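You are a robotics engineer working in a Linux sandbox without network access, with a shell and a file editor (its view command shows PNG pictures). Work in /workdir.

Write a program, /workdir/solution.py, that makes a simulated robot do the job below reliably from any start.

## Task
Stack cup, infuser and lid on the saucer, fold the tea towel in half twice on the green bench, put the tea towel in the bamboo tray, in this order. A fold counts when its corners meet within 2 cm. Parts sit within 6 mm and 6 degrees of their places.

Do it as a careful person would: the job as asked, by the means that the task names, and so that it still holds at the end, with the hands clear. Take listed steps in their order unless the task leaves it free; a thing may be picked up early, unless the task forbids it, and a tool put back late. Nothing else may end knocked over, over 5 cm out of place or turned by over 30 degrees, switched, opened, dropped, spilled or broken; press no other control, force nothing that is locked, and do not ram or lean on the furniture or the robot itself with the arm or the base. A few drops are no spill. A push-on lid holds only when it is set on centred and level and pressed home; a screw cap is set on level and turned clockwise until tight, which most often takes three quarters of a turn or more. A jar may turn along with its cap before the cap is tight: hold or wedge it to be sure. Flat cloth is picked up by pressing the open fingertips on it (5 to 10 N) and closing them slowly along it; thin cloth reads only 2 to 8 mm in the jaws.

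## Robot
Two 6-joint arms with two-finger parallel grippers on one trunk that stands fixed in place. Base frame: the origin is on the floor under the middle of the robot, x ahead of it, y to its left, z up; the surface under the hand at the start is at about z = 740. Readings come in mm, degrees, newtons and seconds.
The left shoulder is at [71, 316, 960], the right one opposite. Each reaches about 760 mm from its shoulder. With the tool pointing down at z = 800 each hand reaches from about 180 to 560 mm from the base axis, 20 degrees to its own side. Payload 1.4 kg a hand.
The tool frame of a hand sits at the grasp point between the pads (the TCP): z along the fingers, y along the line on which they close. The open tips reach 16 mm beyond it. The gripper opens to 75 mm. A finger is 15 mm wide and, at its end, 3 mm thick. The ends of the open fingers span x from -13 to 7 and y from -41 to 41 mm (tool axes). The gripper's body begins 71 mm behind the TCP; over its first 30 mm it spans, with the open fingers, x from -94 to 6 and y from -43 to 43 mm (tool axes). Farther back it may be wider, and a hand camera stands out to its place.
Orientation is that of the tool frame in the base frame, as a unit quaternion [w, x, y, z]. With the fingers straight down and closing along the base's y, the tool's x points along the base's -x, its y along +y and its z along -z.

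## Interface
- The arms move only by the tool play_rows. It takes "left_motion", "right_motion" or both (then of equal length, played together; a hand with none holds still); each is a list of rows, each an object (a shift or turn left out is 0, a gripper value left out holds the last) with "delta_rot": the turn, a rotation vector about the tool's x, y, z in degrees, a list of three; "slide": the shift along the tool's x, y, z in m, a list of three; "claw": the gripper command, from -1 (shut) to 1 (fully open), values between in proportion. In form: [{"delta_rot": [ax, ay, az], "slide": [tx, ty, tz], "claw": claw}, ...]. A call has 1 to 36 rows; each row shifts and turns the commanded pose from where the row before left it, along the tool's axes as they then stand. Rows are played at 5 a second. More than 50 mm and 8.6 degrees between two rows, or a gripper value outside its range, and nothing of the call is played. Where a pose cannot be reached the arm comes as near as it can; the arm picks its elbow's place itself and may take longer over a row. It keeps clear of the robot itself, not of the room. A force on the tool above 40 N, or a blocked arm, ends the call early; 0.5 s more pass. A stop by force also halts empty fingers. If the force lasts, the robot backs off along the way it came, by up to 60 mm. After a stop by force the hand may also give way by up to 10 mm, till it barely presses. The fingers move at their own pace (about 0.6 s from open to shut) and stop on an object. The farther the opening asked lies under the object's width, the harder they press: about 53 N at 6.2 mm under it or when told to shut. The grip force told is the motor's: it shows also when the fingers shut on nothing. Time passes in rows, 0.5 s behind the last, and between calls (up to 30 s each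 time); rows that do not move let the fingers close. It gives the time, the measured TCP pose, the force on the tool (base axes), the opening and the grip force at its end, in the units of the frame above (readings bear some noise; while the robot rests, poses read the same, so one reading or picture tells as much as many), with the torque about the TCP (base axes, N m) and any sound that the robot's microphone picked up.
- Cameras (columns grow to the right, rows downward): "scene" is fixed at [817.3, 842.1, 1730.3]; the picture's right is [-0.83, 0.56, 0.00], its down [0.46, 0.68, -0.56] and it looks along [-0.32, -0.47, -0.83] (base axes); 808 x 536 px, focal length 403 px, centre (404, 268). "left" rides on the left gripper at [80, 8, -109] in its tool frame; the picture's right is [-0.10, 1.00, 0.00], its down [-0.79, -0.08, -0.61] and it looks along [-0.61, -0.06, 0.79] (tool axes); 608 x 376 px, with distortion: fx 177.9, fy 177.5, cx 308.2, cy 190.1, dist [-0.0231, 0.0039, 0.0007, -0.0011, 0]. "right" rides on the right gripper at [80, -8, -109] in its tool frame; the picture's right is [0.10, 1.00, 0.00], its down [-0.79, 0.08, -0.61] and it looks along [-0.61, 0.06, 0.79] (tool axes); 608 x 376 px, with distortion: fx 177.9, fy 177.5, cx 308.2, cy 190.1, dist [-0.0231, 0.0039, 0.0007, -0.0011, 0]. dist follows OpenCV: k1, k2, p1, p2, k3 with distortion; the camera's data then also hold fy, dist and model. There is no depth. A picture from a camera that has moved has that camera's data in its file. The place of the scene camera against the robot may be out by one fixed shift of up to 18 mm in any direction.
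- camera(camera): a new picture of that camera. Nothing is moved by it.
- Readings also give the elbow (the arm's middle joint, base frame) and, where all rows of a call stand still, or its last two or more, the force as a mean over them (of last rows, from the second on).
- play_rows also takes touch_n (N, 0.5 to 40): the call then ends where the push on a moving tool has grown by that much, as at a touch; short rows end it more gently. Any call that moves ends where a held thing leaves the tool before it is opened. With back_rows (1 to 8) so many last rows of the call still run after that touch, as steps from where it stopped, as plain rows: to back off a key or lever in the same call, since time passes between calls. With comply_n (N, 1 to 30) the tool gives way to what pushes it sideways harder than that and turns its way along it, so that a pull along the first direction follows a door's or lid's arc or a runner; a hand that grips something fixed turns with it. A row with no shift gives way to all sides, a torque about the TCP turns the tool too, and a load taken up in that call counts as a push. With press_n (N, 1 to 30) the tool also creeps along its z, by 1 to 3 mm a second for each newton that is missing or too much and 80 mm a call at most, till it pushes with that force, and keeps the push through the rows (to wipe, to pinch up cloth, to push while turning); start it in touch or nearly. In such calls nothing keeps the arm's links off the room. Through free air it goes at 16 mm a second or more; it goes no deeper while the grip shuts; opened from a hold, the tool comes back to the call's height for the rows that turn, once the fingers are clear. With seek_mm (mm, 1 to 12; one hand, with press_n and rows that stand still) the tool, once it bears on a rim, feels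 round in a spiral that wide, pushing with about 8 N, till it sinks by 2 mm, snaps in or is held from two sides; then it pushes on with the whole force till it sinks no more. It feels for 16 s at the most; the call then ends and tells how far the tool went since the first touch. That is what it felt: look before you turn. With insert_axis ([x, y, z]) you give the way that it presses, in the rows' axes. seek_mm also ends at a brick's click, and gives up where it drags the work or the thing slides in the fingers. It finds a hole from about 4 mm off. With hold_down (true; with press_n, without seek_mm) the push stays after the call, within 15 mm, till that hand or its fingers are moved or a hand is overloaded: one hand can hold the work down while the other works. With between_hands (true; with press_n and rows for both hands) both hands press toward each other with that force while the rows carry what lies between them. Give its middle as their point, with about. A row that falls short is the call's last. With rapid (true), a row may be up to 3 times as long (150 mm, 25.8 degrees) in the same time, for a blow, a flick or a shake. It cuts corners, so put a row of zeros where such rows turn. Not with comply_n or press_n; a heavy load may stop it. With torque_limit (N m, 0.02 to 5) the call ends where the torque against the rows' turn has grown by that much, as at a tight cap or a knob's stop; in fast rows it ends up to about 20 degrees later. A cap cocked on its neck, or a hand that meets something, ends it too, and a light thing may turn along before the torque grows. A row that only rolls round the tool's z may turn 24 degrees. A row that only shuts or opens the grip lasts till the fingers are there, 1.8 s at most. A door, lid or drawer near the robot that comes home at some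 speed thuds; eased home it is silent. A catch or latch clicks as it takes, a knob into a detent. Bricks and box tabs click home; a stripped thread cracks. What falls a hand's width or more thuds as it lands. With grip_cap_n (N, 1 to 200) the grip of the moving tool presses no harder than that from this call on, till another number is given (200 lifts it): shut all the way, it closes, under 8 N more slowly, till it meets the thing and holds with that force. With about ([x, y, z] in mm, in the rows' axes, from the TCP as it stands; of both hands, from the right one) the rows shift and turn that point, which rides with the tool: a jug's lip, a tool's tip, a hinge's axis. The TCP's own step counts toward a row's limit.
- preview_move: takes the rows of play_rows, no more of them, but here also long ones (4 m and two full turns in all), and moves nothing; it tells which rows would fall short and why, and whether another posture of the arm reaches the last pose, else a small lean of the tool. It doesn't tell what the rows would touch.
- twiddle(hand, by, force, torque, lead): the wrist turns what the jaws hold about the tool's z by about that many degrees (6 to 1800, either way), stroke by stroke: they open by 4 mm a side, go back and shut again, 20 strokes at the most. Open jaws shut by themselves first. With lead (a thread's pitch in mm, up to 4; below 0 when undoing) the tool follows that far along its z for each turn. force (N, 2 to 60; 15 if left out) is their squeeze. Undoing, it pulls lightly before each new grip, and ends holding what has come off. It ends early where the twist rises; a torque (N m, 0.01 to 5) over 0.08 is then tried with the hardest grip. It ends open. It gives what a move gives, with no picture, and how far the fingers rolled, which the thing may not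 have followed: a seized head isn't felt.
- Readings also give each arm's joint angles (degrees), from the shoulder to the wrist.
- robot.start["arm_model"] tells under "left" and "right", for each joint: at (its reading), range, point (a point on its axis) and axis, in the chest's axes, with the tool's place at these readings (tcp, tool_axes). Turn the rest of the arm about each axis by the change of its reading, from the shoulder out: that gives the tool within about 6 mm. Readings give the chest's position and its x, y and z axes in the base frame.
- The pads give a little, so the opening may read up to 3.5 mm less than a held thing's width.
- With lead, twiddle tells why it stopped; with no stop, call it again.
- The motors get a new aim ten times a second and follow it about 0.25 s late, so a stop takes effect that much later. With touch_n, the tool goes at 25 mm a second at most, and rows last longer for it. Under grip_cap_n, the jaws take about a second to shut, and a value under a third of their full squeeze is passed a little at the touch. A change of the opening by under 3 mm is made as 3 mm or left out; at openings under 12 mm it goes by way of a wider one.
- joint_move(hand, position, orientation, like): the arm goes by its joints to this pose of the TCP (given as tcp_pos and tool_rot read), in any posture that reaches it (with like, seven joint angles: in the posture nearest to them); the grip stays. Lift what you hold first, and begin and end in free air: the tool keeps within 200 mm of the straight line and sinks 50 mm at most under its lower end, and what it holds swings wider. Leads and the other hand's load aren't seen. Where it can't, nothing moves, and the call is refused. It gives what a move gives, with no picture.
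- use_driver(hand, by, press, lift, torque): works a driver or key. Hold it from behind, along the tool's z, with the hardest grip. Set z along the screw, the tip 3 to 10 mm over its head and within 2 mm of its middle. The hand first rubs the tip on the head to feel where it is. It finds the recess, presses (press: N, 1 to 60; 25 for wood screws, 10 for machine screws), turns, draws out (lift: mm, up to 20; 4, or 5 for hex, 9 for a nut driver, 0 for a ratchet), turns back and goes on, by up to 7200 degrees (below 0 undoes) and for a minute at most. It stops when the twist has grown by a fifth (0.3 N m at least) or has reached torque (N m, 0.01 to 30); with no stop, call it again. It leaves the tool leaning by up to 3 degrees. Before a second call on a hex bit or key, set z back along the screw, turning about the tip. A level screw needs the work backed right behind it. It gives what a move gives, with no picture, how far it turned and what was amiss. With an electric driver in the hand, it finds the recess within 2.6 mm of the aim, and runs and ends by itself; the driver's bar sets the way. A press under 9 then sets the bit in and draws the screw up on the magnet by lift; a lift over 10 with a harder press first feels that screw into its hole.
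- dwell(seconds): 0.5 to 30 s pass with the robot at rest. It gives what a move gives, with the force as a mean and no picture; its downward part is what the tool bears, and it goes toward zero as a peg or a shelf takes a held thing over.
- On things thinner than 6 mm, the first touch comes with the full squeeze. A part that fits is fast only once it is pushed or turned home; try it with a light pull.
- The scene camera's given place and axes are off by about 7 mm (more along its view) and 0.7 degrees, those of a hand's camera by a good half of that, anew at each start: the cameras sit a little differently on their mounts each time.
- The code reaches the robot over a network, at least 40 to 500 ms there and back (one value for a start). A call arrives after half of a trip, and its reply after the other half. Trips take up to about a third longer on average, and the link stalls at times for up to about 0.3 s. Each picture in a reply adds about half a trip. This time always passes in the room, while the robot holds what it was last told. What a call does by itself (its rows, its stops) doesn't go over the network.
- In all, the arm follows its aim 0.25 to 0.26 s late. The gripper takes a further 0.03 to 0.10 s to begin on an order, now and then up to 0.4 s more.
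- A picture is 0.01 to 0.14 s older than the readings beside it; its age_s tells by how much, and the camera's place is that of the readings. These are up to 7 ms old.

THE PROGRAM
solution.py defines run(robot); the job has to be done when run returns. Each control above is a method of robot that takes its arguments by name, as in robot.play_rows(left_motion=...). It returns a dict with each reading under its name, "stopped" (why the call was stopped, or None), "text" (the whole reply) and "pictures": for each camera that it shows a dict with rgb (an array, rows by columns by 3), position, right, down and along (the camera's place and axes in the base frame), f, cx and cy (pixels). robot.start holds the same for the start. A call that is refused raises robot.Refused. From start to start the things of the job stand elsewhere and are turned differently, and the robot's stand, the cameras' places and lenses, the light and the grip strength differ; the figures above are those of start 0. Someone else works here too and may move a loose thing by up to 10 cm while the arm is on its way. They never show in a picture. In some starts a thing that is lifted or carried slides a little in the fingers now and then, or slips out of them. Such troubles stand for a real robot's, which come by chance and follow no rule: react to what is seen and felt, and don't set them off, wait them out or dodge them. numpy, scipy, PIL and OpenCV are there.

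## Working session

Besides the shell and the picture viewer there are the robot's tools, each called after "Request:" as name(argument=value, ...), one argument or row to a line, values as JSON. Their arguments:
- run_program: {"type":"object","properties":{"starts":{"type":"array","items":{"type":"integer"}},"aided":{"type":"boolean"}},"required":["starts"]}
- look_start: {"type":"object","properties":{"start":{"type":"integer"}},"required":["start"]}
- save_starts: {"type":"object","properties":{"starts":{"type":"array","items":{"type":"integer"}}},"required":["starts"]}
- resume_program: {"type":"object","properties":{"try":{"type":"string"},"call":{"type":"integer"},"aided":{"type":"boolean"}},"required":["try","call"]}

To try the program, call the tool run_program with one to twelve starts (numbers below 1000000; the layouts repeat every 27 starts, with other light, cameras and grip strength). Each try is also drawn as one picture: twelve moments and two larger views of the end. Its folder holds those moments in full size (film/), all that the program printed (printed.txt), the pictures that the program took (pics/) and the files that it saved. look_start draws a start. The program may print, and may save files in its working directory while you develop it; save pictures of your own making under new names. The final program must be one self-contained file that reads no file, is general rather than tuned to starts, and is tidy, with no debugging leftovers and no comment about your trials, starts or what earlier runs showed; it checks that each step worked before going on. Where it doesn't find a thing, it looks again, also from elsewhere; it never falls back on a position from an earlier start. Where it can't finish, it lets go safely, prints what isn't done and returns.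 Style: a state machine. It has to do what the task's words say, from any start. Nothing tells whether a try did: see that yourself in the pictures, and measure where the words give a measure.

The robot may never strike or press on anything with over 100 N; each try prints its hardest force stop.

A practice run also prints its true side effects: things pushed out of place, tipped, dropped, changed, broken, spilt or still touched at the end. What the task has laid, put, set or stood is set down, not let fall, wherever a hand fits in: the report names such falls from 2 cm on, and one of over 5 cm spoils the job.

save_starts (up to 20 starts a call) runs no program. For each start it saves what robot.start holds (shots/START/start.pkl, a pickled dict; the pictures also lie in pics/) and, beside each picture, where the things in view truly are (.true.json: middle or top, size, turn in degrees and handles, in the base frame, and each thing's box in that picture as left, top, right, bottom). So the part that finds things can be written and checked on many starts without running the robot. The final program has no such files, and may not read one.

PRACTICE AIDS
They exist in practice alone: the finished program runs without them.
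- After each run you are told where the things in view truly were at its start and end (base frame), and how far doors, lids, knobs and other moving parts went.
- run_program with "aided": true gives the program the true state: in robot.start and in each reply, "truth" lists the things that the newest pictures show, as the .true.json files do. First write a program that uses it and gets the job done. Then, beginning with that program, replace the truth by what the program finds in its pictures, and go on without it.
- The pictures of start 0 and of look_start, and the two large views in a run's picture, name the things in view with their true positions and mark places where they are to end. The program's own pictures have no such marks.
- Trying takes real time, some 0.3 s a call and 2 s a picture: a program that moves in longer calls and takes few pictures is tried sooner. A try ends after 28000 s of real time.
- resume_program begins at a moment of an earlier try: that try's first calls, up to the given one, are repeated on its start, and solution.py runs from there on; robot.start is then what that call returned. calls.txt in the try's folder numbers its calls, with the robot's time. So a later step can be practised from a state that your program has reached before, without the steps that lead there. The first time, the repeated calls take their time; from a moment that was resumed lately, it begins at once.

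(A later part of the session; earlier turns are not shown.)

```bash
cd /workdir; cat src/g_towel.py
```

```text
# ---------------------------------------------------------------------------- folding

PINCH_OPENING, PINCH_PRESS = 48.0, 7.5
NEAREST_HEM, SPINE_Y = 294.0, 40.0
PINCH_INSET = 35.0
SLACK = 35.0
LEDGE = 5.5
BITE, BITE_HEIGHT = 48.0, 7.0
# Stations of a crease on its way down: how far before its end, how high, and the hands' lean.
FIRST_ARC = ((235, 258, 0), (205, 228, 0), (185, 215, 0), (215, 200, 0), (195, 185, 0),
             (140, 150, 0), (70, 95, 0), (35, 50, 0), (22, 24, 0))
SECOND_ARC = ((209, 167, 0), (185, 135, 4), (120, 99, 16), (75, 52, 32), (50, 26, 40),
              (20, 22, 40), (0, 6, 40))
TRAY_ARC = ((255, 285), (245, 245), (190, 220), (100, 160), (35, 85), (8, 35), (0, 18))
LEANS = sorted((0.4 * abs(about) + abs(across) + 1e-3 * (about ** 2 + across ** 2), about, across)
               for about in range(-60, 61, 4) for across in range(-32, 33, 4))
SKEWS = sorted((0.5 * abs(tilt) + abs(yaw), tilt, yaw) for tilt in range(0, 21, 2)
               for yaw in range(-18, 19, 3))


def on_tips(point, height, R):
    """The tool's pose with its fingertips so high over a place."""
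    return Pose(at(point, height) - TIP * R[:, 2], R)


def tips(pose):
    return pose.apply([0, 0, TIP])


def raised(poses, height):
    return {hand: pose.shifted(height * UP) for hand, pose in poses.items()}


def direct(poses):
    return {hand: [pose] for hand, pose in poses.items()}


class Folder:
    """Folds the towel: both hands lift each fold by the ends of its crease and lay it down.

    The first fold leaves a narrow ledge of the lower layer uncovered, so that the second pinch
    gets hold of that layer too."""

    def __init__(self, body, stacker):
        self.body, self.stacker = body, stacker
        self.towel = self.tray = self.size = self.grasps = self.check = None
        self.folds = 0

    @property
    def near_hem(self):
        """How near the towel may lie: on the bench, and with room for a hand beside the trunk."""
        return max(self.body.calibration.bench.p[0] - BENCH_HALF[0] + 15, NEAREST_HEM)

    @property
    def lane(self):
        """From where to where the bench is free between the tray and the saucer."""
        return self.tray.corners[:, 1].max(), self.stacker.where[SAUCER].p[1] - SAUCER.radius

    def blocks(self):
        if self.tray is None:
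            return self.stacker.blocks()
        half = np.ptp(self.tray.corners, axis=0)[:2] / 2
        return self.stacker.blocks() + [Block(self.tray.middle, half, 0.0, BENCH_Z + TRAY_HEIGHT)]

    def look(self, *names):
        pictures = [self.body.look(name) for name in names or (*HANDS, "scene")]
        for part, pose in self.stacker.where.items():
            part.hide(pictures, pose)
        return pictures

    def find_towel(self, pictures):
        towel = Outline.find(pictures, self.body.calibration.bench, "cloth", 1.0, "blue")
        if towel is None:
            raise Trouble("the towel is not to be seen")
        self.towel = towel
        note("towel", towel)

    def find_tray(self, pictures):
        tray = Outline.find(pictures, self.body.calibration.bench, "wood", TRAY_HEIGHT)
        if tray is None:
            raise Trouble("the tray is not to be seen")
        self.tray = tray
        note("tray", tray)

    def survey(self, ahead=0.0):
        """Find the towel and the tray from above."""
        middle = 0.5 * self.body.calibration.bench.p[1] - 30
        self.body.travel({hand: self.reaching(hand, [310 + ahead, middle + 220 * SIDE[hand]], 220,
                                              pointing_down(-10 * SIDE[hand]), towards(0))
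                          for hand in HANDS}, self.blocks(), PINCH_OPENING)
        pictures = self.look()
        self.find_tray(pictures)
        self.find_towel(pictures)
        if not self.folds:
            self.size = np.array([self.towel.depths.mean(), self.towel.widths.mean()])

    def look_again(self):
        """Take new pictures, and make sure that the towel has stayed where it was."""
        was, pictures = self.towel, self.look()
        self.find_towel(pictures)
        if norm(self.towel.corners - was.corners).max() > 25:
            raise Trouble("the towel is not where it was")
        return dict(zip(HANDS, pictures))

    def reaching(self, hand, point, height, R, axis):
        """The pose in reach that is nearest to the one wished.

        It leans about the given axis rather than across it."""
        for _, about, across in LEANS:
            pose = on_tips(point, height, turn(about * axis) @ turn(across * np.cross(axis, UP)) @ R)
            if self.body.reaches(hand, pose):
                return pose
        raise Trouble(f"a place is out of the {hand} hand's reach")

    def touching(self, hand, point, yaw, tilt):
        """The pose in reach that is nearest to the one wished and has both fingertips down."""
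        for _, more, skew in SKEWS:
            pose = on_tips(point, 0, pointing_down(yaw + skew, tilt + more))
            if self.body.reaches(hand, pose):
                note("skew", hand, more, skew)
                return pose
        raise Trouble(f"the towel is out of the {hand} hand's reach")

    def press(self, poses):
        """Set the open fingertips on the cloth. Returns the options that keep them pressed."""
        body = self.body
        body.lead(direct(raised(poses, 16)))
        body.settle(raised(poses, 14))
        body.move(direct(raised(poses, 5)), speed=40)
        down = unit(sum(-UP @ pose.R for pose in poses.values()))
        pressing = {"press_n": PINCH_PRESS, "insert_axis": down.tolist()}
        body.play({hand: [{}] * 6 for hand in poses}, **pressing)
        note("pressed", *(body.pose(hand).p - pose.p for hand, pose in poses.items()))
        return pressing

    def withdraw(self, hands=HANDS):
        """Take the hands up and to their own sides."""
        for shift in ([0, 0, 45.0], [0, 50, 70.0]):
            self.body.move({hand: [self.body.pose(hand).shifted(np.multiply(shift, [1, SIDE[hand], 1]))]
                            for hand in hands}, speed=150)

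    def shift_needed(self):
        """How the spread towel has to move for both hands to get at its middle line."""
        towel, (right, left) = self.towel, self.lane
        shift = self.near_hem - towel.point(-1, 0)[0]
        half = np.ptp(towel.corners[:, 1]) / 2 + 12
        goal = min(max(np.clip(towel.middle[1], -90, 50), right + half), left - half)
        aside = goal - towel.middle[1]
        needed = not -35 < shift < 7 or towel.middle[1] < -130 and aside > 20
        return needed * np.array([shift + 8 * np.sign(shift), aside, 0.0])

    def slide(self, shift):
        """Draw the towel over the bench, with the fingertips pressed on its leading side."""
        body, ahead = self.body, 0.8 * np.sign(shift[0])
        for tilt in range(0, 46, 3):
            poses = {}
            for hand in HANDS:
                point = self.towel.point(ahead, 0.6 * SIDE[hand])
                poses[hand] = on_tips(point, 0, pointing_down(bearing(hand, point), tilt))
            if all(body.reaches(hand, pose.shifted(way), 20) for hand, pose in poses.items()
                   for way in (0 * UP, 50 * UP, shift, shift + 50 * UP)):
                break
        note("slide", shift, tilt)
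        body.travel(raised(poses, 50), self.blocks(), PINCH_OPENING)
        self.look_again()
        pressing = self.press(poses)
        apart = {hand: [0, 7 * SIDE[hand], 0] for hand in HANDS}
        body.move({hand: [body.pose(hand).shifted(share * (shift + apart[hand])) for share in (0.5, 1)]
                   for hand in HANDS}, speed=50, **pressing)
        body.move(direct(raised({hand: body.pose(hand) for hand in HANDS}, 50)))

    def laying(self, grasps, way, end, arc, leans):
        """The hands' ways from a pinch: up till the towel hangs free, and down along an arc."""
        middle = sum(map(tips, grasps.values())) / 2
        stations = [(middle, 60, 0, 0), (middle, arc[0][1] - 50, 0, 0.5)]
        stations += [(end - before * way, height, lean, 1) for before, height, lean in arc]
        paths = {hand: [] for hand in HANDS}
        for place, height, lean, squared in stations:
            spin = rot_z(-squared * self.towel.yaw)
            axis = spin @ rot_z(self.towel.yaw) @ np.cross(UP, way)
            for hand, grasp in grasps.items():
                offset = spin @ (tips(grasp) - middle)
                R = turn((lean + leans[hand] * (height > 60)) * axis) @ spin @ grasp.R
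                paths[hand].append(self.reaching(hand, place + offset + unit(offset), height, R, axis))
        return paths

    def plan_laying(self, grasps, approach):
        """The first way of laying down, from the best to the easiest, that the arms get through."""
        right, left = self.lane
        if self.folds:
            y = sum(map(tips, grasps.values()))[1] / 2
            ways = [(towards(180), [self.near_hem + 45 + out, y, 0], SECOND_ARC, {"left": 0, "right": 0})
                    for out in (0, 20, -20, 40, 60)]
        else:
            y = min(max(SPINE_Y, right + 265), left - 125)
            ways = [(towards(90), [self.near_hem + self.size[0] / 2 + out, y, 0], FIRST_ARC,
                     {"left": lean, "right": -lean / 3})
                    for lean, out in ((0, 0), (15, 0), (30, 0), (30, 20), (42, 20), (42, 40))]
        for way in ways:
            paths = self.laying(grasps, *way)
            if (min(room_for(hand, pose, 0.0, self.blocks()) for hand in HANDS for pose in paths[hand]) > 3
                    and self.body.can({hand: approach[hand] + paths[hand] for hand in HANDS})):
                note("easing", way[1], way[3], *([np.degrees(np.arcsin(-p.R[:, 2] @ way[0])) for p in paths[h]] for h in HANDS))
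                return paths
        raise Trouble("the arms would be in each other's way")

    def close_pinch(self, poses, pressing, way, surplus):
        """Shut the pressed fingers, and make sure that they have drawn in both sides of every
        layer and that the side toward way is longer by the surplus."""
        body, towel = self.body, self.towel
        body.grip(HANDS, 0, 10.0, **pressing)
        sides = np.sign((towel.corners - towel.middle) @ way)
        seen = Outline(towel.corners - 14 * sides[:, None] * way).fit(self.look(), "cloth", 1.0, 12.0)
        drawn = sides @ (towel.corners - seen.corners) @ way / 2
        off = [2 * (seen.middle - tips(body.pose(hand))) @ way - surplus for hand in HANDS]
        note("PINCHED", [body.opening(hand) for hand in HANDS], off, drawn, seen)
        if min(map(body.opening, HANDS)) < 0.8 or drawn < 16 or max(map(abs, off)) > 24:
            body.grip(HANDS, PINCH_OPENING, 10.0, **pressing)
            self.withdraw()
            raise Trouble("the pinch did not take the towel well")
        self.grasps = {hand: on_tips(tips(body.pose(hand)), 0, pose.R) for hand, pose in poses.items()}

    def pinch_first(self):
        """Pinch up a crease a little to the right of the middle, with one hand behind the other."""
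        body, share = self.body, 1 - 2 * PINCH_INSET / self.size[0]
        places = {"left": (-share, -SLACK / self.size[1]), "right": (share, -SLACK / self.size[1])}
        poses = {hand: self.touching(hand, self.towel.point(*places[hand]), self.towel.yaw, tilt)
                 for hand, tilt in zip(HANDS, (25, 32))}
        body.travel({hand: self.reaching(hand, tips(pose) + [0, 45 * SIDE[hand], 0], 85, pose.R, towards(0))
                     for hand, pose in poses.items()}, self.blocks(), PINCH_OPENING)
        self.plan_laying(poses, direct(poses))
        checks = []
        for hand, picture in self.look_again().items():
            seen = self.towel.fit([picture], "cloth", 1.0, 4.0)
            poses[hand] = on_tips(seen.point(*places[hand]), 0, poses[hand].R)
            checks.append(cross_section(picture, *seen.side(0.9 * places[hand][0], -1))[1])
        note("aim", *map(tips, poses.values()), checks)
        if checks == [None, None]:
            raise Trouble("the towel's side is not in view")
        self.check = next(check for check in checks[::-1] if check is not None)
        self.close_pinch(poses, self.press(poses), self.towel.side(0, -1)[1], SLACK)

    def ledge(self, picture, origin, inward):
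        """How far the lower layer stands out from under the top one; None if that can't be seen."""
        edge = cross_section(picture, origin, inward)[0]
        check = cross_section(picture, origin + edge * inward, inward)[1]
        return None if check is None else (check - self.check + 10) % CHECK_PERIOD - 10

    def lift(self, paths):
        """Lift the pinched towel, and make sure that both hands still hold it."""
        self.body.lead({hand: path[:3] for hand, path in paths.items()}, speed=120)
        note("hang", [self.body.opening(hand) for hand in HANDS])
        if min(map(self.body.opening, HANDS)) < 0.5:
            raise Trouble("the towel has slipped from a hand")

    def release(self, way):
        body = self.body
        body.grip(HANDS, 26)
        body.move({hand: [body.pose(hand).shifted(6 * way + 25 * UP)] for hand in HANDS}, speed=150)
        self.grasps = None
        self.folds += 1
        self.withdraw()

    def put_down(self):
        """Lower the hands that hold the towel, and let go of it."""
        body, hands, self.grasps = self.body, list(self.grasps), None
        body.move({hand: [on_tips(tips(body.pose(hand)), TRAY_HEIGHT + 5, body.pose(hand).R)]
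                   for hand in hands}, speed=80)
        body.grip(hands, PINCH_OPENING)
        self.withdraw(hands)

    def lay_first(self):
        """Lay the towel down folded, and draw its top layer on until the ledge shows under it."""
        body, way = self.body, towards(90)
        paths = self.plan_laying(self.grasps, {hand: [] for hand in HANDS})
        self.lift(paths)
        body.lead({hand: path[3:] for hand, path in paths.items()}, speed=100)
        goals = {hand: path[-1] for hand, path in paths.items()}
        for _ in range(9):
            ledges = {}
            for hand, picture in zip(HANDS, self.look(*HANDS)):
                origin = at(tips(body.pose(hand)), 0) - (self.size[1] - SLACK - 30) / 2 * way
                ledges[hand] = self.ledge(picture, origin + [8 * SIDE[hand], 0, 0], way)
            note("!ledge", *ledges.values(), *(tips(body.pose(hand)) for hand in HANDS))
            known = [ledge for ledge in ledges.values() if ledge is not None]
            if not known or min(known) > LEDGE - 1.5:
                break
            for hand, ledge in ledges.items():
                step = LEDGE - (np.mean(known) if ledge is None else ledge)
                goals[hand] = goals[hand].shifted(np.clip(step, 0, LEDGE) * way)
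            body.settle(goals, 0.7, 2)
        self.release(way)

    def pinch_second(self):
        """Pinch up the middle of the half towel: on its spine, and on the ledge of its open side."""
        body, towel = self.body, self.towel
        poses = {"left": self.touching("left", towel.point(0, 1), towel.yaw - 90, 22),
                 "right": self.touching("right", towel.point(0, -1), towel.yaw + 90, 28)}
        body.travel(raised(poses, 50), self.blocks(), PINCH_OPENING)
        self.plan_laying(poses, direct(poses))
        insets = {"left": 5.0, "right": 2.5}
        for hand, picture in self.look_again().items():
            origin, inward = self.towel.fit([picture], "cloth", 1.0, 4.0).side(0, SIDE[hand])
            edge = cross_section(picture, origin, inward)[0]
            note("side", hand, edge, origin)
            R = poses[hand].R
            poses[hand] = Pose(origin + (edge + insets[hand]) * inward - R @ FINGERTIP[0], R)
        for last in (False, False, True):
            pressing = self.press(poses)
            picture, corner = self.look("right")[0], body.pose("right").apply(FINGERTIP[0])
            picture.pose = picture.pose.shifted((BENCH_Z + 1 - corner[2]) * UP)
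            off = cross_section(picture, at(corner, 0), inward)[0] + insets["right"]
            note("!corner", off, corner)
            if abs(off) < 2 or last:
                break
            poses["right"] = Pose(at(corner, 0) + off * inward - R @ FINGERTIP[0], R)
        self.close_pinch(poses, pressing, -self.towel.ahead, 0.0)

    def lay_second(self):
        """Lay the half towel down folded, and draw its layers taut."""
        paths = self.plan_laying(self.grasps, {hand: [] for hand in HANDS})
        self.lift(paths)
        self.body.lead({hand: path[3:-2] for hand, path in paths.items()}, speed=100)
        self.body.lead({hand: path[-2:] for hand, path in paths.items()}, speed=70)
        self.release(towards(180))

    def lies_folded(self):
        """Whether the towel has the size that its folds should give it, within two centimetres."""
        size = self.size / [max(1, self.folds), 2]
        return max(abs(np.r_[self.towel.depths - size[0], self.towel.widths - size[1]])) < 20

    def bite_pose(self, inner, out, R, opening):
        """The tool's pose with one fingertip on top of the towel and the other beside it."""
        lean = turn(min(20, heading([opening + 3, BITE_HEIGHT])) * np.cross(UP, out))
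        return on_tips(inner, BITE_HEIGHT, lean @ R).shifted(opening / 2 * lean @ out)

    @property
    def diagonal(self):
        """The way from the middle of the folded towel to where its four corners meet."""
        return towards(self.towel.yaw - heading(self.size))

    def bite(self):
        """Take the corner where the four corners meet, so that no layer can slide.

        One fingertip pins the layers, and the other sweeps the corner up against it."""
        body, hand, out = self.body, "right", self.diagonal
        inner = self.towel.corners[1] - BITE * out
        R = self.touching(hand, inner + BITE * out, heading(out) + 90, 0).R
        body.travel({hand: self.bite_pose(inner, out, R, BITE + 16).shifted(75 * UP)},
                    self.blocks(), BITE + 16)
        inner = self.towel.fit([self.look_again()[hand]], "cloth", 5.0, 4.0).corners[1] - BITE * out
        note("bite at", inner + BITE * out, self.towel.corners[1])
        pressing = self.press({hand: self.bite_pose(inner, out, R, BITE + 16).shifted(2 * UP)})
        for _ in range(5):
            widths = np.linspace(body.opening(hand), 0, 1 + max(2, int(body.opening(hand) / 4)))
            poses = [self.bite_pose(inner, out, R, max(width, 6)) for width in widths]
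            if not body.play({hand: list(map(row, poses, poses[1:], widths[1:])) + [{}] * 2}, **pressing):
                break
        note("!BITTEN", body.opening(hand))
        if body.opening(hand) < 1.5:
            body.grip([hand], BITE, 10.0)
            self.withdraw([hand])
            raise Trouble("the fingers did not take the towel's corner")
        self.grasps = {hand: on_tips(inner, 0, R)}

    def put_in_tray(self):
        """Lift the towel by its corner, and lay it out along the tray's diagonal."""
        body, hand, out = self.body, "right", self.diagonal
        inner, R = tips(self.grasps[hand]), self.grasps[hand].R
        about = wrap(self.tray.yaw - self.towel.yaw - 90)
        way = rot_z(about) @ out
        end = self.tray.middle + (norm(self.size) / 4 - 2 - BITE) * way

        def pose(point, height, turned):
            spin = rot_z(turned * about)
            return self.reaching(hand, point, height, spin @ R, spin @ np.cross(UP, out))

        arc = [pose(end - before * way, height, 1) for before, height in TRAY_ARC]
        lifted, top = inner - 130 * out, TRAY_ARC[0][1]
        body.lead({hand: [pose(inner, 60, 0), pose(inner - 50 * out, 160, 0), pose(lifted, top, 0)]},
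                  speed=120)
        note("!hang", body.opening(hand))
        body.lead({hand: [pose((lifted + tips(arc[0])) / 2, top, 0.5), arc[0]]}, speed=120)
        note("!over", body.opening(hand))
        body.lead({hand: arc[1:]}, speed=100)
        note("!laid", body.opening(hand))
        body.grip([hand], 40, 8.0)
        self.grasps, last = None, body.pose(hand)
        body.move({hand: [last.shifted(-50 * last.R[:, 2]), last.shifted(150 * UP - 80 * way)]}, speed=120)
        note("!END")

    def lies_in_tray(self):
        """Whether the towel's outline lies within the tray's."""
        local = (self.towel.corners - self.tray.middle) @ rot_z(self.tray.yaw)
        return (abs(local[:, :2]) < np.array([self.tray.depths.mean(), self.tray.widths.mean()]) / 2).all()
```

```bash
cd /workdir; cat src/h_job.py; cat src/e_body.py
```

```text
# ---------------------------------------------------------------------------- the job

TRIES = 4
LOOKOUTS = ((300, 980, 0, 0), (400, 950, 15, 28), (350, 1000, -20, 15), (330, 930, 35, 20))


class Job:
    """The state machine: each state does one step, checks it and returns the next state."""

    def __init__(self, robot):
        self.body = Body(robot)
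        self.stacker = Stacker(self.body)
        self.folder = Folder(self.body, self.stacker)
        self.counts = Counter()
        self.undone = ["stack the tea set", "fold the towel twice", "put the towel in the tray"]

    def once_more(self, what, limit=TRIES):
        """Count a repetition of something, and tell whether it is still within its limit."""
        key = what, self.stacker.stacked, self.folder.folds
        self.counts[key] += 1
        return self.counts[key] < limit

    def run(self, state):
        while state:
            note("state", state.__name__)
            try:
                state = state()
            except (Trouble, self.body.robot.Refused) as trouble:
                print(f"{state.__name__}: {trouble}")
                state = self.recover()
        for step in self.undone:
            print("not done:", step)

    def recover(self):
        """Let go of what is held. Returns the state that looks anew, or None to give up."""
        try:
            if self.stacker.held is not None:
                self.stacker.put_back()
            if self.folder.grasps is not None:
                self.folder.put_down()
        except (Trouble, self.body.robot.Refused) as trouble:
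            print("could not let go:", trouble)
            return None
        if not self.once_more("trouble"):
            return None
        return self.find_parts if self.stacker.stacked < len(STACK) else self.find_towel

    def look_out(self, x, z, yaw, tilt):
        self.body.travel({hand: Pose(np.array([x, 300 * SIDE[hand], z]), pointing_down(yaw * SIDE[hand], tilt))
                          for hand in HANDS}, self.folder.blocks(), FULL_OPENING)
        return [self.body.look(hand) for hand in HANDS]

    def find_parts(self):
        first = self.counts["trouble", self.stacker.stacked, 0]
        pictures = [self.body.look("scene")]
        for k in (first, first + 1):
            pictures += self.look_out(*LOOKOUTS[k % len(LOOKOUTS)])[:1]
        self.stacker.find_all(pictures)
        return self.take_part

    def take_part(self):
        self.stacker.take()
        return self.seat_part

    def seat_part(self):
        self.stacker.seat()
        return self.check_part

    def check_part(self):
        if not self.stacker.sits_well():
            if not self.once_more("seat", 2):
                raise Trouble(f"the {self.stacker.base.name} does not sit well")
            self.stacker.stacked -= 1
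        if self.stacker.stacked < len(STACK):
            return self.take_part
        self.undone.remove("stack the tea set")
        return self.find_towel

    def find_towel(self):
        folder = self.folder
        folder.survey(30.0 * self.counts["trouble", len(STACK), folder.folds])
        note("!FOUND", folder.folds, folder.towel)
        if folder.folds:
            return self.check_fold
        if folder.shift_needed().any() and self.once_more("slide"):
            return self.slide_towel
        return self.first_fold

    def slide_towel(self):
        self.folder.slide(self.folder.shift_needed())
        return self.find_towel

    def first_fold(self):
        self.folder.pinch_first()
        self.folder.lay_first()
        return self.find_towel

    def check_fold(self):
        if not self.folder.lies_folded():
            print("the towel's corners may not meet")
        if self.folder.folds == 1:
            return self.second_fold
        if "fold the towel twice" in self.undone:
            self.undone.remove("fold the towel twice")
        return self.move_towel

    def second_fold(self):
        self.folder.pinch_second()
        self.folder.lay_second()
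        return self.find_towel

    def move_towel(self):
        self.folder.bite()
        self.folder.put_in_tray()
        return self.check_tray

    def check_tray(self):
        self.folder.survey()
        if self.folder.lies_in_tray():
            self.undone.remove("put the towel in the tray")
        return None


def run(robot):
    job = Job(robot)
    job.run(job.find_parts)


# ---------------------------------------------------------------------------- moving and looking

ROW_TIME = 0.2
ROWS_PER_CALL = 36
JOINT_SPEED = 55.0


class Trouble(Exception):
    """A step did not go as planned."""


class Block(namedtuple("Block", "middle half rounding top")):
    """Something to keep clear of: a box with rounded sides that reaches up to a height."""

    def gaps(self, some):
        aside = norm(np.maximum(abs(some[:, :2] - self.middle[:2]) - self.half, 0)) - self.rounding
        above = some[:, 2] - self.top
        outside = np.hypot(np.maximum(aside, 0), np.maximum(above, 0))
        return outside + np.minimum(np.maximum(aside, above), 0) - some[:, 3]


BENCH_BLOCK = Block(np.zeros(2), 5000.0, 0.0, BENCH_Z)
TRUNK_BLOCKS = [Block(BEAM.mean(0), np.ptp(BEAM, axis=0)[:2] / 2, 0.0, BEAM[:, 2].max()),
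                *(Block(SHOULDER[hand], 0.0, 52.0, 1000.0) for hand in HANDS)]


def room_for(hand, pose, opening, blocks, fingers=True):
    """How far the hand and its wrist keep from the trunk and from these blocks."""
    some = balls(hand, pose, opening)[0 if fingers else 2 * len(FINGER_BALLS):TOOL_BALLS + 3]
    return min(block.gaps(some).min() for block in blocks + TRUNK_BLOCKS)


def room_between(left, right):
    """How far the arms keep from each other with their tools at these poses."""
    some, others = balls("left", left, 0.0)[:, None], balls("right", right, 0.0)
    return (norm(some[..., :3] - others[:, :3]) - some[..., 3] - others[:, 3]).min()


def swing(hand, start, goal, arch, count):
    """Poses on the way from start to goal by the joints, with the arm raised midway by arch."""
    q0, q1 = inverse(hand, start)[0], inverse(hand, goal)[0]
    path = []
    for t in np.linspace(0, 1, count + 1)[1:-1]:
        lift = arch * np.sin(np.pi * t) ** 0.7 * np.array([0, -1, 0, 0.5, 0, 0])
        q = np.clip(q0 + (q1 - q0) * t + lift, JOINT_LOW + 3, JOINT_HIGH - 3)
        path.append(forward(hand, q)[0])
    return path + [goal]


def claw(opening):
    return float(np.clip(2 * opening / FULL_OPENING - 1, -1, 1))


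def row(start, end, opening=None):
    """The row that leads from one pose to the next."""
    step = start.inverse() @ end
    grip = {} if opening is None else {"claw": claw(opening)}
    return {"slide": (step.p / 1000).tolist(), "delta_rot": turn_of(step.R).tolist(), **grip}


def camera_pose(data):
    u, _, v = np.linalg.svd(np.c_[data["right"], data["down"], data["along"]])
    return Pose(np.array(data["position"], float), u @ v)


class Body:
    """Both arms and all cameras, spoken to in the corrected frame."""

    def __init__(self, robot):
        self.robot, self.state = robot, robot.start
        self.chroma = {}
        pictures = robot.start["pictures"]
        scene = Picture(pictures["scene"], camera_pose(pictures["scene"]))
        scene.hide_beam()
        self.calibration = Calibration(find_bench(scene))
        for name in ("scene",) + HANDS:
            self.develop(name, pictures[name])

    def read(self, hand):
        w, x, y, z = self.state[hand + "_tool_rot"]
        return Pose(np.array(self.state[hand + "_tcp_pos"], float),
                    Rotation.from_quat([x, y, z, w]).as_matrix())

    def pose(self, hand):
        return self.calibration.true_pose(hand, self.read(hand))

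    def opening(self, hand):
        return self.state[hand + "_width"]

    def reaches(self, hand, pose, spare=8.0):
        return in_reach(hand, pose, spare - 25) and in_reach(
            hand, self.calibration.read_pose(hand, pose), spare)

    def look(self, name):
        return self.develop(name, self.robot.camera(camera=name)["pictures"][name])

    def develop(self, name, data):
        """Make a Picture of a camera's data, and learn from it where that camera is."""
        calibration, read = self.calibration, camera_pose(data)
        if name != "scene":
            read = Pose(self.read(name).p, read.R @ CAMERA_MOUNT[name].R.T)
        pose = calibration.camera(name, read)(calibration.x[calibration.PART[name]])
        picture = Picture(data, pose, self.chroma.get(name))
        self.chroma[name] = picture.bench_chroma
        if name != "scene":
            if self.opening(name) > FULL_OPENING - 2 and not calibration.knows_mount(name):
                calibration.fit_fingers(name, picture, self.opening(name))
            picture.hide_hand(calibration.mount(name), self.opening(name))
        picture.hide_beam()
        for hand in HANDS:
            if hand != name:
                picture.hide_balls(balls(hand, self.pose(hand), self.opening(hand)))
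        calibration.fit_bench(name, read, picture)
        return picture

    def play(self, rows, **options):
        """Play rows of equal length for one hand or both. Returns why they stopped early."""
        for first in range(0, len(next(iter(rows.values()))), ROWS_PER_CALL):
            motions = {hand + "_motion": some[first:first + ROWS_PER_CALL]
                       for hand, some in rows.items()}
            self.state = self.robot.play_rows(**motions, **options)
            if self.state["stopped"]:
                return self.state["stopped"]
            if "out of reach" in self.state["text"]:
                return "out of reach"
        return None

    def reads(self, paths):
        """The paths as the arms would read them, each from where its hand stands."""
        return {hand: [self.read(hand)] + [self.calibration.read_pose(hand, pose) for pose in path]
                for hand, path in paths.items()}

    def can(self, paths):
        """Whether the robot would get through these waypoints without meeting itself."""
        motions = {hand + "_motion": [row(a, b) for a, b in zip(poses, poses[1:])]
                   for hand, poses in self.reads(paths).items()}
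        return "fall short" not in self.robot.preview_move(**motions)["text"]

    def move(self, paths, speed=200.0, spin=38.0, opening=None, **options):
        """Lead the hands through their waypoints, in step with each other."""
        reads = self.reads(paths)
        twists = {hand: np.array([a.twist_to(b) for a, b in zip(poses, poses[1:])])
                  for hand, poses in reads.items()}
        seconds = 1e-3
        for hand, poses in reads.items():
            joints = np.diff([inverse(hand, pose)[0] for pose in poses], axis=0)
            seconds = np.maximum(seconds, np.max([norm(twists[hand][:, :3]) / speed,
                                                  norm(twists[hand][:, 3:]) / spin,
                                                  abs(joints).max(1) / JOINT_SPEED], axis=0))
        clock = np.r_[0, np.cumsum(seconds)]
        ticks = np.linspace(0, clock[-1], 1 + int(np.ceil(clock[-1] / ROW_TIME)))
        progress = np.interp(ticks, clock, np.arange(len(clock)))
        legs = np.minimum(progress.astype(int), len(seconds) - 1)
        rows = {}
        for hand, poses in reads.items():
            steps = [poses[k].nudged((t - k) * twists[hand][k]) for t, k in zip(progress, legs)]
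            rows[hand] = [row(a, b, opening) for a, b in zip(steps, steps[1:])]
        return self.play(rows, **options)

    def lead(self, paths, **options):
        """Move, and take an early stop for trouble."""
        stopped = self.move(paths, **options)
        if stopped:
            raise Trouble(f"the arm stopped ({stopped})")

    def settle(self, goals, tolerance=1.0, tries=3):
        """Work off what sag and friction have left between the hands and their goals."""
        for _ in range(tries):
            off = {hand: [goal] for hand, goal in goals.items()
                   if norm(self.pose(hand).p - goal.p) > tolerance}
            if not off or self.move(off, speed=60.0):
                return

    def way_for(self, goals, blocks):
        """Swings to these goals, in an arch that is as high as it has to be; None if there is none."""
        for arch in (0, 6, 12, 20, 30, 42):
            paths = {hand: swing(hand, self.pose(hand), goal, arch, 12)
                     for hand, goal in goals.items()}
            rooms = [[room_for(hand, pose, self.opening(hand), blocks + [BENCH_BLOCK])
                      for pose in [self.pose(hand)] + path] for hand, path in paths.items()]
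            clear = all(min(room) >= min(25, room[0] - 2, room[-1] - 2) for room in rooms)
            if clear and self.can(paths):
                return paths
        return None

    def travel(self, goals, blocks, opening=None):
        """Swing empty hands to their goals: together if they can, else one after the other."""
        for hands in [list(goals)] + [[hand] for hand in goals if len(goals) > 1]:
            paths = self.way_for({hand: goals[hand] for hand in hands}, blocks)
            if paths:
                self.lead(paths, opening=opening)
                rest = {hand: goal for hand, goal in goals.items() if hand not in hands}
                return rest and self.travel(rest, blocks, opening)
        raise Trouble("no free way for the arm")

    def grip(self, hands, opening, pace=12.0, **options):
        """Open or shut the fingers by so many mm a row."""
        for _ in range(5):
            count = max(2, int(max(abs(self.opening(hand) - opening) for hand in hands) / pace))
            rows = {hand: [{"claw": claw(width), "delta_rot": [0, 0, 0.02 * (-1) ** k]} for k, width
                           in enumerate(np.linspace(self.opening(hand), opening, count + 1)[1:])]
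                    + [{}] * 2 for hand in hands}
            if not self.play(rows, **options):
                return
```

```bash
cd /workdir; cat src/f_stack.py; cat src/d_outlines.py
```

```text
# ---------------------------------------------------------------------------- stacking

Grip = namedtuple("Grip", "radius depth opening release widths")
GRIPS = {CUP: Grip(34.0, 22.0, 30.0, 17.0, (0.8, 11.0)),
         INFUSER: Grip(0.0, 9.0, 67.0, 11.0, (51.0, 66.0)),
         LID: Grip(0.0, 14.5, 45.0, 19.0, (10.0, 20.0))}
FINGERTIP = np.array([[7.0, 0, TIP], [-8.0, 0, TIP]])
HOVER = 60.0
BORNE_OUT = 0.5
SWINGS = (0, 15, -15, 30, -30, 50, -50, 70, -70, 90, -90)


def grip_pose(part, yaw, tilt, side):
    """The tool's pose on a part that stands at the origin: on its middle, or on its rim."""
    grip, R = GRIPS[part], pointing_down(yaw, tilt)
    lowest = (FINGERTIP @ R.T)[:, 2].min()
    middle = R @ [-1.5 - 0.15 * grip.depth, 0, TIP - 0.5 * grip.depth]
    return Pose(np.r_[side * grip.radius * R[:2, 1] - middle[:2],
                      part.height - grip.depth - lowest], R)


class Stacker:
    """Finds the parts of the tea set and sets them on each other with the left hand."""

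    hand = "left"

    def __init__(self, body):
        self.body = body
        self.where = {}
        self.handle = 0.0
        self.stacked = 1
        self.held = self.taken_at = None

    @property
    def part(self):
        return STACK[self.stacked]

    @property
    def base(self):
        return STACK[self.stacked - 1]

    def blocks(self, *but):
        """The parts as things to keep clear of."""
        blocks = [Block(pose.p, 0.0, part.radius, pose.p[2] + part.height)
                  for part, pose in self.where.items() if part not in but]
        if CUP in self.where and CUP not in but:
            cup = self.where[CUP].p
            blocks.append(Block(cup + 50 * towards(self.handle), 0.0, 17.0, cup[2] + 62))
        return blocks

    def find_all(self, pictures):
        """Find the stack so far and the loose parts."""
        plan = Plan(self.body.calibration.bench.p, BENCH_HALF - 15, 5.0)
        places = plan.xy.reshape(-1, 2)
        for part in (SAUCER, CUP, LID, INFUSER):
            if part in STACK[1:self.stacked]:
                pose = upright(at(self.where[SAUCER].p, part.seat))
            else:
                pose, likeness = part.search(pictures, places)
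                if likeness < 0.35:
                    raise Trouble(f"the {part.name} is not to be seen")
                pose = part.fit(pictures, pose, 8, 1, 0.1)[0]
                places = places[norm(places - pose.p[:2]) > part.radius + 20]
            self.where[part] = pose
            part.hide(pictures, pose)
            if part is CUP and self.stacked == 1:
                self.handle = find_handle(pictures, pose)

    def measure(self, part, picture, sideways, upward, tilt=1.0):
        """Fit a standing part near where it was, past the others. Returns the pose found."""
        was, eye = self.where[part], picture.pose.p
        for other, pose in self.where.items():
            aside = norm(pose.p[:2] - was.p[:2]) > 25
            if norm(pose.p - eye) < norm(was.p - eye) if aside else other.seat > part.seat:
                other.hide([picture], pose)
        pose, share = part.fit([picture], was, sideways, upward, tilt)
        note("measure", part.name, share, pose.p - was.p, slant(pose))
        if share < BORNE_OUT:
            raise Trouble(f"the {part.name} is not where it was")
        self.where[part] = upright(pose.p)
        return pose

    def strain(self, tool, rise, opening):
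        """How awkward it is to take a pose and to rise from it; infinite where it can't be done."""
        poses = [tool, tool.shifted(rise * UP)]
        if not all(in_reach(self.hand, pose, 3.0) for pose in poses):
            return np.inf
        others = self.blocks(self.part, *STACK[:self.stacked])
        room = min(room_for(self.hand, tool, opening, others) + 4, room_for(
            self.hand, tool, opening, self.blocks(self.part) + [BENCH_BLOCK], fingers=False))
        if room < 5:
            return np.inf
        stretch = max(inverse(self.hand, pose)[1] for pose in poses)
        q = inverse(self.hand, tool)[0]
        return 2 * max(0, 30 - room) + max(0, stretch + 35) + 0.1 * (abs(q[4] - 90) + abs(q[5]))

    def ways_to_seat(self, held):
        """Poses of the part in its seat, turned so that the hand gets there; the best first."""
        seat = self.where[self.base].p + (self.part.seat - self.base.seat) * UP
        yaw = bearing(self.hand, seat) - heading(held.inverse().R[:, 1]) + 90
        poses = [Pose(seat, rot_z(yaw + more)) for more in SWINGS]
        ways = [(self.strain(pose @ held.inverse(), self.part.entry + 30, GRIPS[self.part].opening),
                 pose) for pose in poses]
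        return sorted(ways, key=lambda way: way[0])

    def choose_grip(self):
        """The tool's pose on the part with which both taking it and seating it come easiest."""
        part, foot = self.part, self.where[self.part]
        choices = []
        for tilt in range(0, 67, 3):
            for side in (1, -1) if part is CUP else (0,):
                seating = self.ways_to_seat(grip_pose(part, 0, tilt, side).inverse())[0][0]
                for more in SWINGS if np.isfinite(seating) else ():
                    yaw = bearing(self.hand, foot.p) + more
                    if part is not CUP or abs(wrap(yaw + 90 * side - self.handle)) > 65:
                        grip = grip_pose(part, yaw, tilt, side)
                        taking = self.strain(foot @ grip, HOVER, GRIPS[part].opening)
                        choices.append((taking + seating + 0.6 * tilt, grip, (tilt, more, side)))
        choices.sort(key=lambda choice: choice[0])
        for strain, grip, what in choices[:12]:
            tool = foot @ grip
            if np.isfinite(strain) and self.body.can({self.hand: swing(
                    self.hand, self.body.pose(self.hand), tool.shifted(HOVER * UP), 20, 8) + [tool]}):
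                note("grip", part.name, what, strain)
                return grip
        raise Trouble(f"the {part.name} is out of reach")

    def take(self):
        """Grip the next part and lift it a little."""
        body, hand, part = self.body, self.hand, self.part
        grip, tool = GRIPS[part], self.choose_grip()

        def over(height):
            return (self.where[part] @ tool).shifted(height * UP)

        body.travel({hand: over(HOVER)}, self.blocks(), grip.opening)
        self.measure(part, body.look(hand), 18, 5)
        body.lead({hand: [over(grip.depth + 10)]}, speed=80)
        self.measure(part, body.look(hand), 6, 3)
        body.settle({hand: over(grip.depth + 5)})
        body.lead({hand: [over(2)]}, speed=40)
        self.measure(part, body.look(hand), 4, 3)
        body.settle({hand: over(0)}, 1.0, 3)
        note("at grip", body.pose(hand).p - over(0).p)
        body.grip([hand], 0, 6.0)
        self.taken_at = self.where[part]
        self.held = body.pose(hand).inverse() @ self.taken_at
        note("closed", body.opening(hand), body.pose(hand).p - over(0).p)
        self.check_grip()
        stacked = norm(self.taken_at.p[:2] - self.where[self.base].p[:2]) < 25
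        body.lead({hand: [body.pose(hand).shifted((25 + stacked * part.entry) * UP)]}, speed=60)
        self.see_held()

    def check_grip(self):
        low, high = GRIPS[self.part].widths
        if not low < self.body.opening(self.hand) < high:
            raise Trouble(f"the {self.part.name} is not in the grip")

    def see_held(self):
        """Measure how the part sits in the hand, in which it may have slid or swung."""
        self.check_grip()
        picture = self.body.look(self.hand)
        tool, pad = self.body.pose(self.hand), upright([0, 0, TIP - 6])
        fits = []
        for angle in (0, 4, -4, 8, -8, 14, -14):
            swung = tool @ Pose(pad.p, rot_y(angle)) @ pad.inverse() @ self.held
            pose, share = self.part.fit([picture], swung, 5, 8, 4)
            fits.append((share - 0.004 * abs(angle), pose))
        share, pose = max(fits, key=lambda fit: fit[0])
        note("held", self.part.name, share, (tool @ self.held).twist_to(pose), slant(pose))
        if share < 0.8 * BORNE_OUT:
            raise Trouble(f"the {self.part.name} has shifted in the grip")
        self.held, self.where[self.part] = tool.inverse() @ pose, pose
        return picture

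    def carrying(self, goal, height):
        """The part's poses on its way to a goal: level at this height, then up beside the goal."""
        start = self.body.pose(self.hand) @ self.held
        way = goal.p[:2] - start.p[:2]
        share = np.clip(1 - (self.part.radius + SAUCER.radius) / (norm(way) + 1e-6), 0, 1)
        beside, top = start.p[:2] + share * way, max(height, goal.p[2] - BENCH_Z)
        low = [at(start.p, height), at(beside, height)] if share else []
        corners = np.array([start.p, *low, at(beside, top), at(goal.p, top), goal.p])
        along = np.r_[0, np.cumsum(norm(np.diff(corners, axis=0)) + 1e-3)]
        marks = np.unique(np.r_[along, np.linspace(0, along[-1], 14)])[1:]
        spin = start.twist_to(goal)[3:]
        return [Pose(np.array([np.interp(mark, along, column) for column in corners.T]),
                     turn(spin * mark / along[-1]) @ start.R) for mark in marks]

    def carry(self, goals):
        """Bring the part to the first of these poses it can reach, no higher than it has to."""
        hand, part, others = self.hand, self.part, self.blocks(self.part)
        skirt = rings((65 if part is CUP else part.radius, 0), (0, 0), step=6)
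        for goal in goals:
            for height in (25, 45, 75, 95, 115):
                feet = self.carrying(goal, height)
                path = [foot @ self.held.inverse() for foot in feet]
                load = np.vstack([np.c_[foot.apply(skirt), np.zeros(len(skirt))] for foot in feet])
                if (all(block.gaps(load).min() > 7 for block in others)
                        and all(in_reach(hand, pose, 0.0) for pose in path)
                        and min(room_for(hand, pose, self.body.opening(hand), others)
                                for pose in path) > 5 and self.body.can({hand: path})):
                    note("carry", height)
                    self.body.lead({hand: path}, speed=130, spin=30)
                    return goal
        raise Trouble(f"no free way for the {part.name}")

    def seat(self):
        """Carry the held part to the stack, line it up, lower it and let go."""
        body, hand, part, base = self.body, self.hand, self.part, self.base
        ways = [pose.shifted((part.entry + 22) * UP)
                for strain, pose in self.ways_to_seat(self.held)[:5] if np.isfinite(strain)]
        turned = self.carry(ways).R

        def over(height):
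            foot = self.where[base].p + (part.seat - base.seat + height) * UP
            return Pose(foot, turned) @ self.held.inverse()

        self.measure(base, self.see_held(), 12, 4)
        for _ in range(4):
            body.lead({hand: [over(part.entry + 5)]}, speed=50)
            body.settle({hand: over(part.entry + 5)}, 1.0, 2)
            self.measure(base, self.see_held(), 4, 2)
            off = over(part.entry + 5).p - body.pose(hand).p
            note("off", off)
            if norm(off[:2]) < 1.2:
                break
        for height in (*np.linspace(part.entry, 1, 2 + int(part.entry / 20)), -2.5):
            body.move({hand: [over(height)]}, speed=30)
            note("down", body.pose(hand).p - over(0).p, body.state[hand + "_wrist_force"])
        self.see_held()
        note("before release", self.where[part].p - self.where[base].p)
        self.let_go()
        self.stacked += 1

    def let_go(self):
        """Open the fingers and draw them up and clear."""
        body, hand, part = self.body, self.hand, self.part
        foot = body.pose(hand) @ self.held
        self.where[part], self.held = upright(foot.p), None
        if part is CUP:
            self.handle += heading(foot.R[:, 0])
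        body.grip([hand], body.opening(hand) + GRIPS[part].release, 5.0)
        body.move({hand: [body.pose(hand).shifted(50 * UP)]}, speed=60)

    def put_back(self):
        """Set the held part down where it was taken, or else where it is, and let go."""
        body, hand = self.body, self.hand
        if (body.pose(hand) @ self.held).p[2] > self.taken_at.p[2] + 10:
            try:
                self.carry([self.taken_at.shifted(22 * UP)])
            except Trouble as trouble:
                print(trouble)
            drop = (body.pose(hand) @ self.held).p[2] - BENCH_Z + 3
            body.move({hand: [body.pose(hand).shifted(-drop * UP)]}, speed=25, touch_n=8)
        self.let_go()

    def sits_well(self):
        """Whether the topmost part sits level, centred and fully down."""
        part, picture = self.base, self.body.look(self.hand)
        pose = self.measure(part, picture, 8, 6, 6)
        off = pose.p - self.measure(SAUCER, picture, 8, 4).p - part.seat * UP
        note("SEATED", part.name, off, slant(pose))
        return norm(off[:2]) < 4.5 and off[2] < 3.5 and slant(pose) < 4.5

    def follow_stack(self, pictures):
        """Find the saucer anew, and with it what stands on it."""
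        for part in STACK[self.stacked:]:
            part.hide(pictures, self.where[part])
        places = Plan(self.where[SAUCER].p, (130, 130), 4.0).xy.reshape(-1, 2)
        pose, likeness = SAUCER.search(pictures, places)
        if likeness < 0.3:
            raise Trouble("the saucer is not to be seen")
        pose = SAUCER.fit(pictures, pose, 8, 1, 0.1)[0]
        for part in STACK[:self.stacked]:
            self.where[part] = upright(at(pose.p, part.seat))


# ---------------------------------------------------------------------------- the towel and the tray

CHECK_PERIOD = 39.5
TRAY_HEIGHT, TRAY_FLOOR = 30.0, 5.0


class Outline:
    """A flat thing with four corners: near right, far right, far left, near left."""

    def __init__(self, corners):
        self.corners = corners
        self.middle = corners.mean(0)
        self.depths = norm(corners[[1, 2]] - corners[[0, 3]])
        self.widths = norm(corners[[3, 2]] - corners[[0, 1]])
        self.ahead = unit(np.cross(corners[2] + corners[3] - corners[0] - corners[1], UP)
                          + corners[1] + corners[2] - corners[0] - corners[3])
        self.yaw = heading(self.ahead)

    @classmethod
    def find(cls, pictures, bench, colour, thickness, mark=None):
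        """The largest patch of a colour on the bench, if need be near pixels of a second one."""
        plan = Plan(bench.p, BENCH_HALF - 4, 4.0)
        patch = plan.mean(pictures, colour, thickness / 2) > 0.5
        if mark:
            marks = cv2.blur(plan.mean(pictures, mark, thickness / 2), (13, 13))
            patch &= marks > 0.12
        patch = cv2.morphologyEx(patch.astype(np.uint8), cv2.MORPH_CLOSE, np.ones((3, 3)))
        patch = cv2.morphologyEx(patch, cv2.MORPH_OPEN, np.ones((7, 7)))
        _, labels, stats, _ = cv2.connectedComponentsWithStats(patch)
        areas = stats[1:, cv2.CC_STAT_AREA] * plan.cell ** 2
        if not (areas > 8000).any():
            return None
        box = cv2.boxPoints(cv2.minAreaRect(
            plan.xy[labels == 1 + np.argmax(areas)].astype(np.float32)))
        order = np.argsort([wrap(heading(corner - box.mean(0))) for corner in box])
        corners = np.array([at(corner, 0) for corner in box[order]])
        turns = [cls(np.roll(corners, k, axis=0)) for k in range(4)]
        return min(turns, key=lambda turned: abs(turned.yaw)).fit(pictures, colour, thickness, 12)

    def fit(self, pictures, colour, thickness, spread):
        """The outline, with corners that may be off by about so much, refined on its edges."""
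        steps = np.linspace(0.08, 0.92, 22)[:, None, None]
        shares = ((1 - steps) * np.eye(4) + steps * np.roll(np.eye(4), 1, axis=1)).reshape(-1, 4)
        sides = np.tile(np.roll(self.corners, -1, axis=0) - self.corners, (len(steps), 1))

        def moved(shifts):
            return self.corners + np.c_[shifts.reshape(4, 2), np.zeros(4)]

        def rim(picture, shifts):
            points = shares @ moved(shifts)
            averted = np.cross(sides, picture.pose.p - points)[:, 2] > 0
            return points + thickness * averted[:, None] * UP

        def residuals(shifts):
            return np.concatenate([
                ((picture.project(rim(picture, shifts)[rows]) - pixels) * normal).sum(1)
                for picture, (rows, pixels, normal) in zip(pictures, found)])

        shifts = np.zeros(8)
        for reach, scale in ((8, 3.0), (5, 1.5), (3, 1.0)):
            found = [picture.edges(rim(picture, shifts), rim(picture, shifts) + unit(sides), reach,
                                   getattr(picture, colour)) for picture in pictures]
            if sum(len(edges[0]) for edges in found) < 15:
                break
            shifts = robust_fit(residuals, shifts, 0, np.eye(8) / spread ** 2, scale)[0]
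        return Outline(moved(shifts))

    def point(self, ahead, left):
        """The point so far ahead of and to the left of the middle, by shares of the half sides."""
        weights = np.prod(1 + rectangle([ahead, left])[:, :2], axis=1) / 4
        return weights @ self.corners

    def side(self, ahead, left):
        """A point of the right or left side, and the way inward from it."""
        return self.point(ahead, left), unit(self.point(ahead, -left) - self.point(ahead, left))


def cross_section(picture, origin, inward):
    """Look across the towel's side near a point of it.

    Returns how far inward of that point the side lies, and how far inward of the side the
    check of the top layer is at its lightest, which is None where too little is in view."""
    depths = np.arange(-35.0, 100.0)
    grid = origin + np.arange(-40, 40, 2)[:, None, None] * np.cross(inward, UP) + depths[:, None] * inward
    pixels = picture.project(grid + 2 * UP)
    rgb, clear = sample(picture.rgb, pixels), sample(picture.clear, pixels) > 0.99
    inside = rgb[clear & (depths > 20)]
    if len(inside) < 300 or clear[:, abs(depths) < 25].sum(0).min() < 6:
        raise Trouble("the towel's side is not in view")
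    neither_white_nor_blue = np.linalg.svd(inside, full_matrices=False)[2][2]
    bench = (clear * (rgb @ neither_white_nor_blue)).sum(0) / (clear.sum(0) + 1e-6)
    bench /= np.median(bench[10:20])
    border = 18 + np.argmax(bench[18:] < 0.5)
    edge = depths[border - 8] - 0.5 + bench[border - 8:border + 8].sum()
    weights = np.clip(np.minimum(depths - edge - 12, edge + 66 - depths), 0, 8)
    rows = clear[:, weights > 0].all(1)
    if rows.sum() < 8:
        return edge, None
    angles = 2 * np.pi * (depths - edge) / CHECK_PERIOD
    waves = np.c_[np.cos(angles), np.sin(angles), np.ones(len(depths)), depths] * weights[:, None]
    wave = np.linalg.lstsq(waves, weights * rgb[rows, :, 0].mean(0), rcond=None)[0]
    return edge, heading(wave) / 360 * CHECK_PERIOD
```

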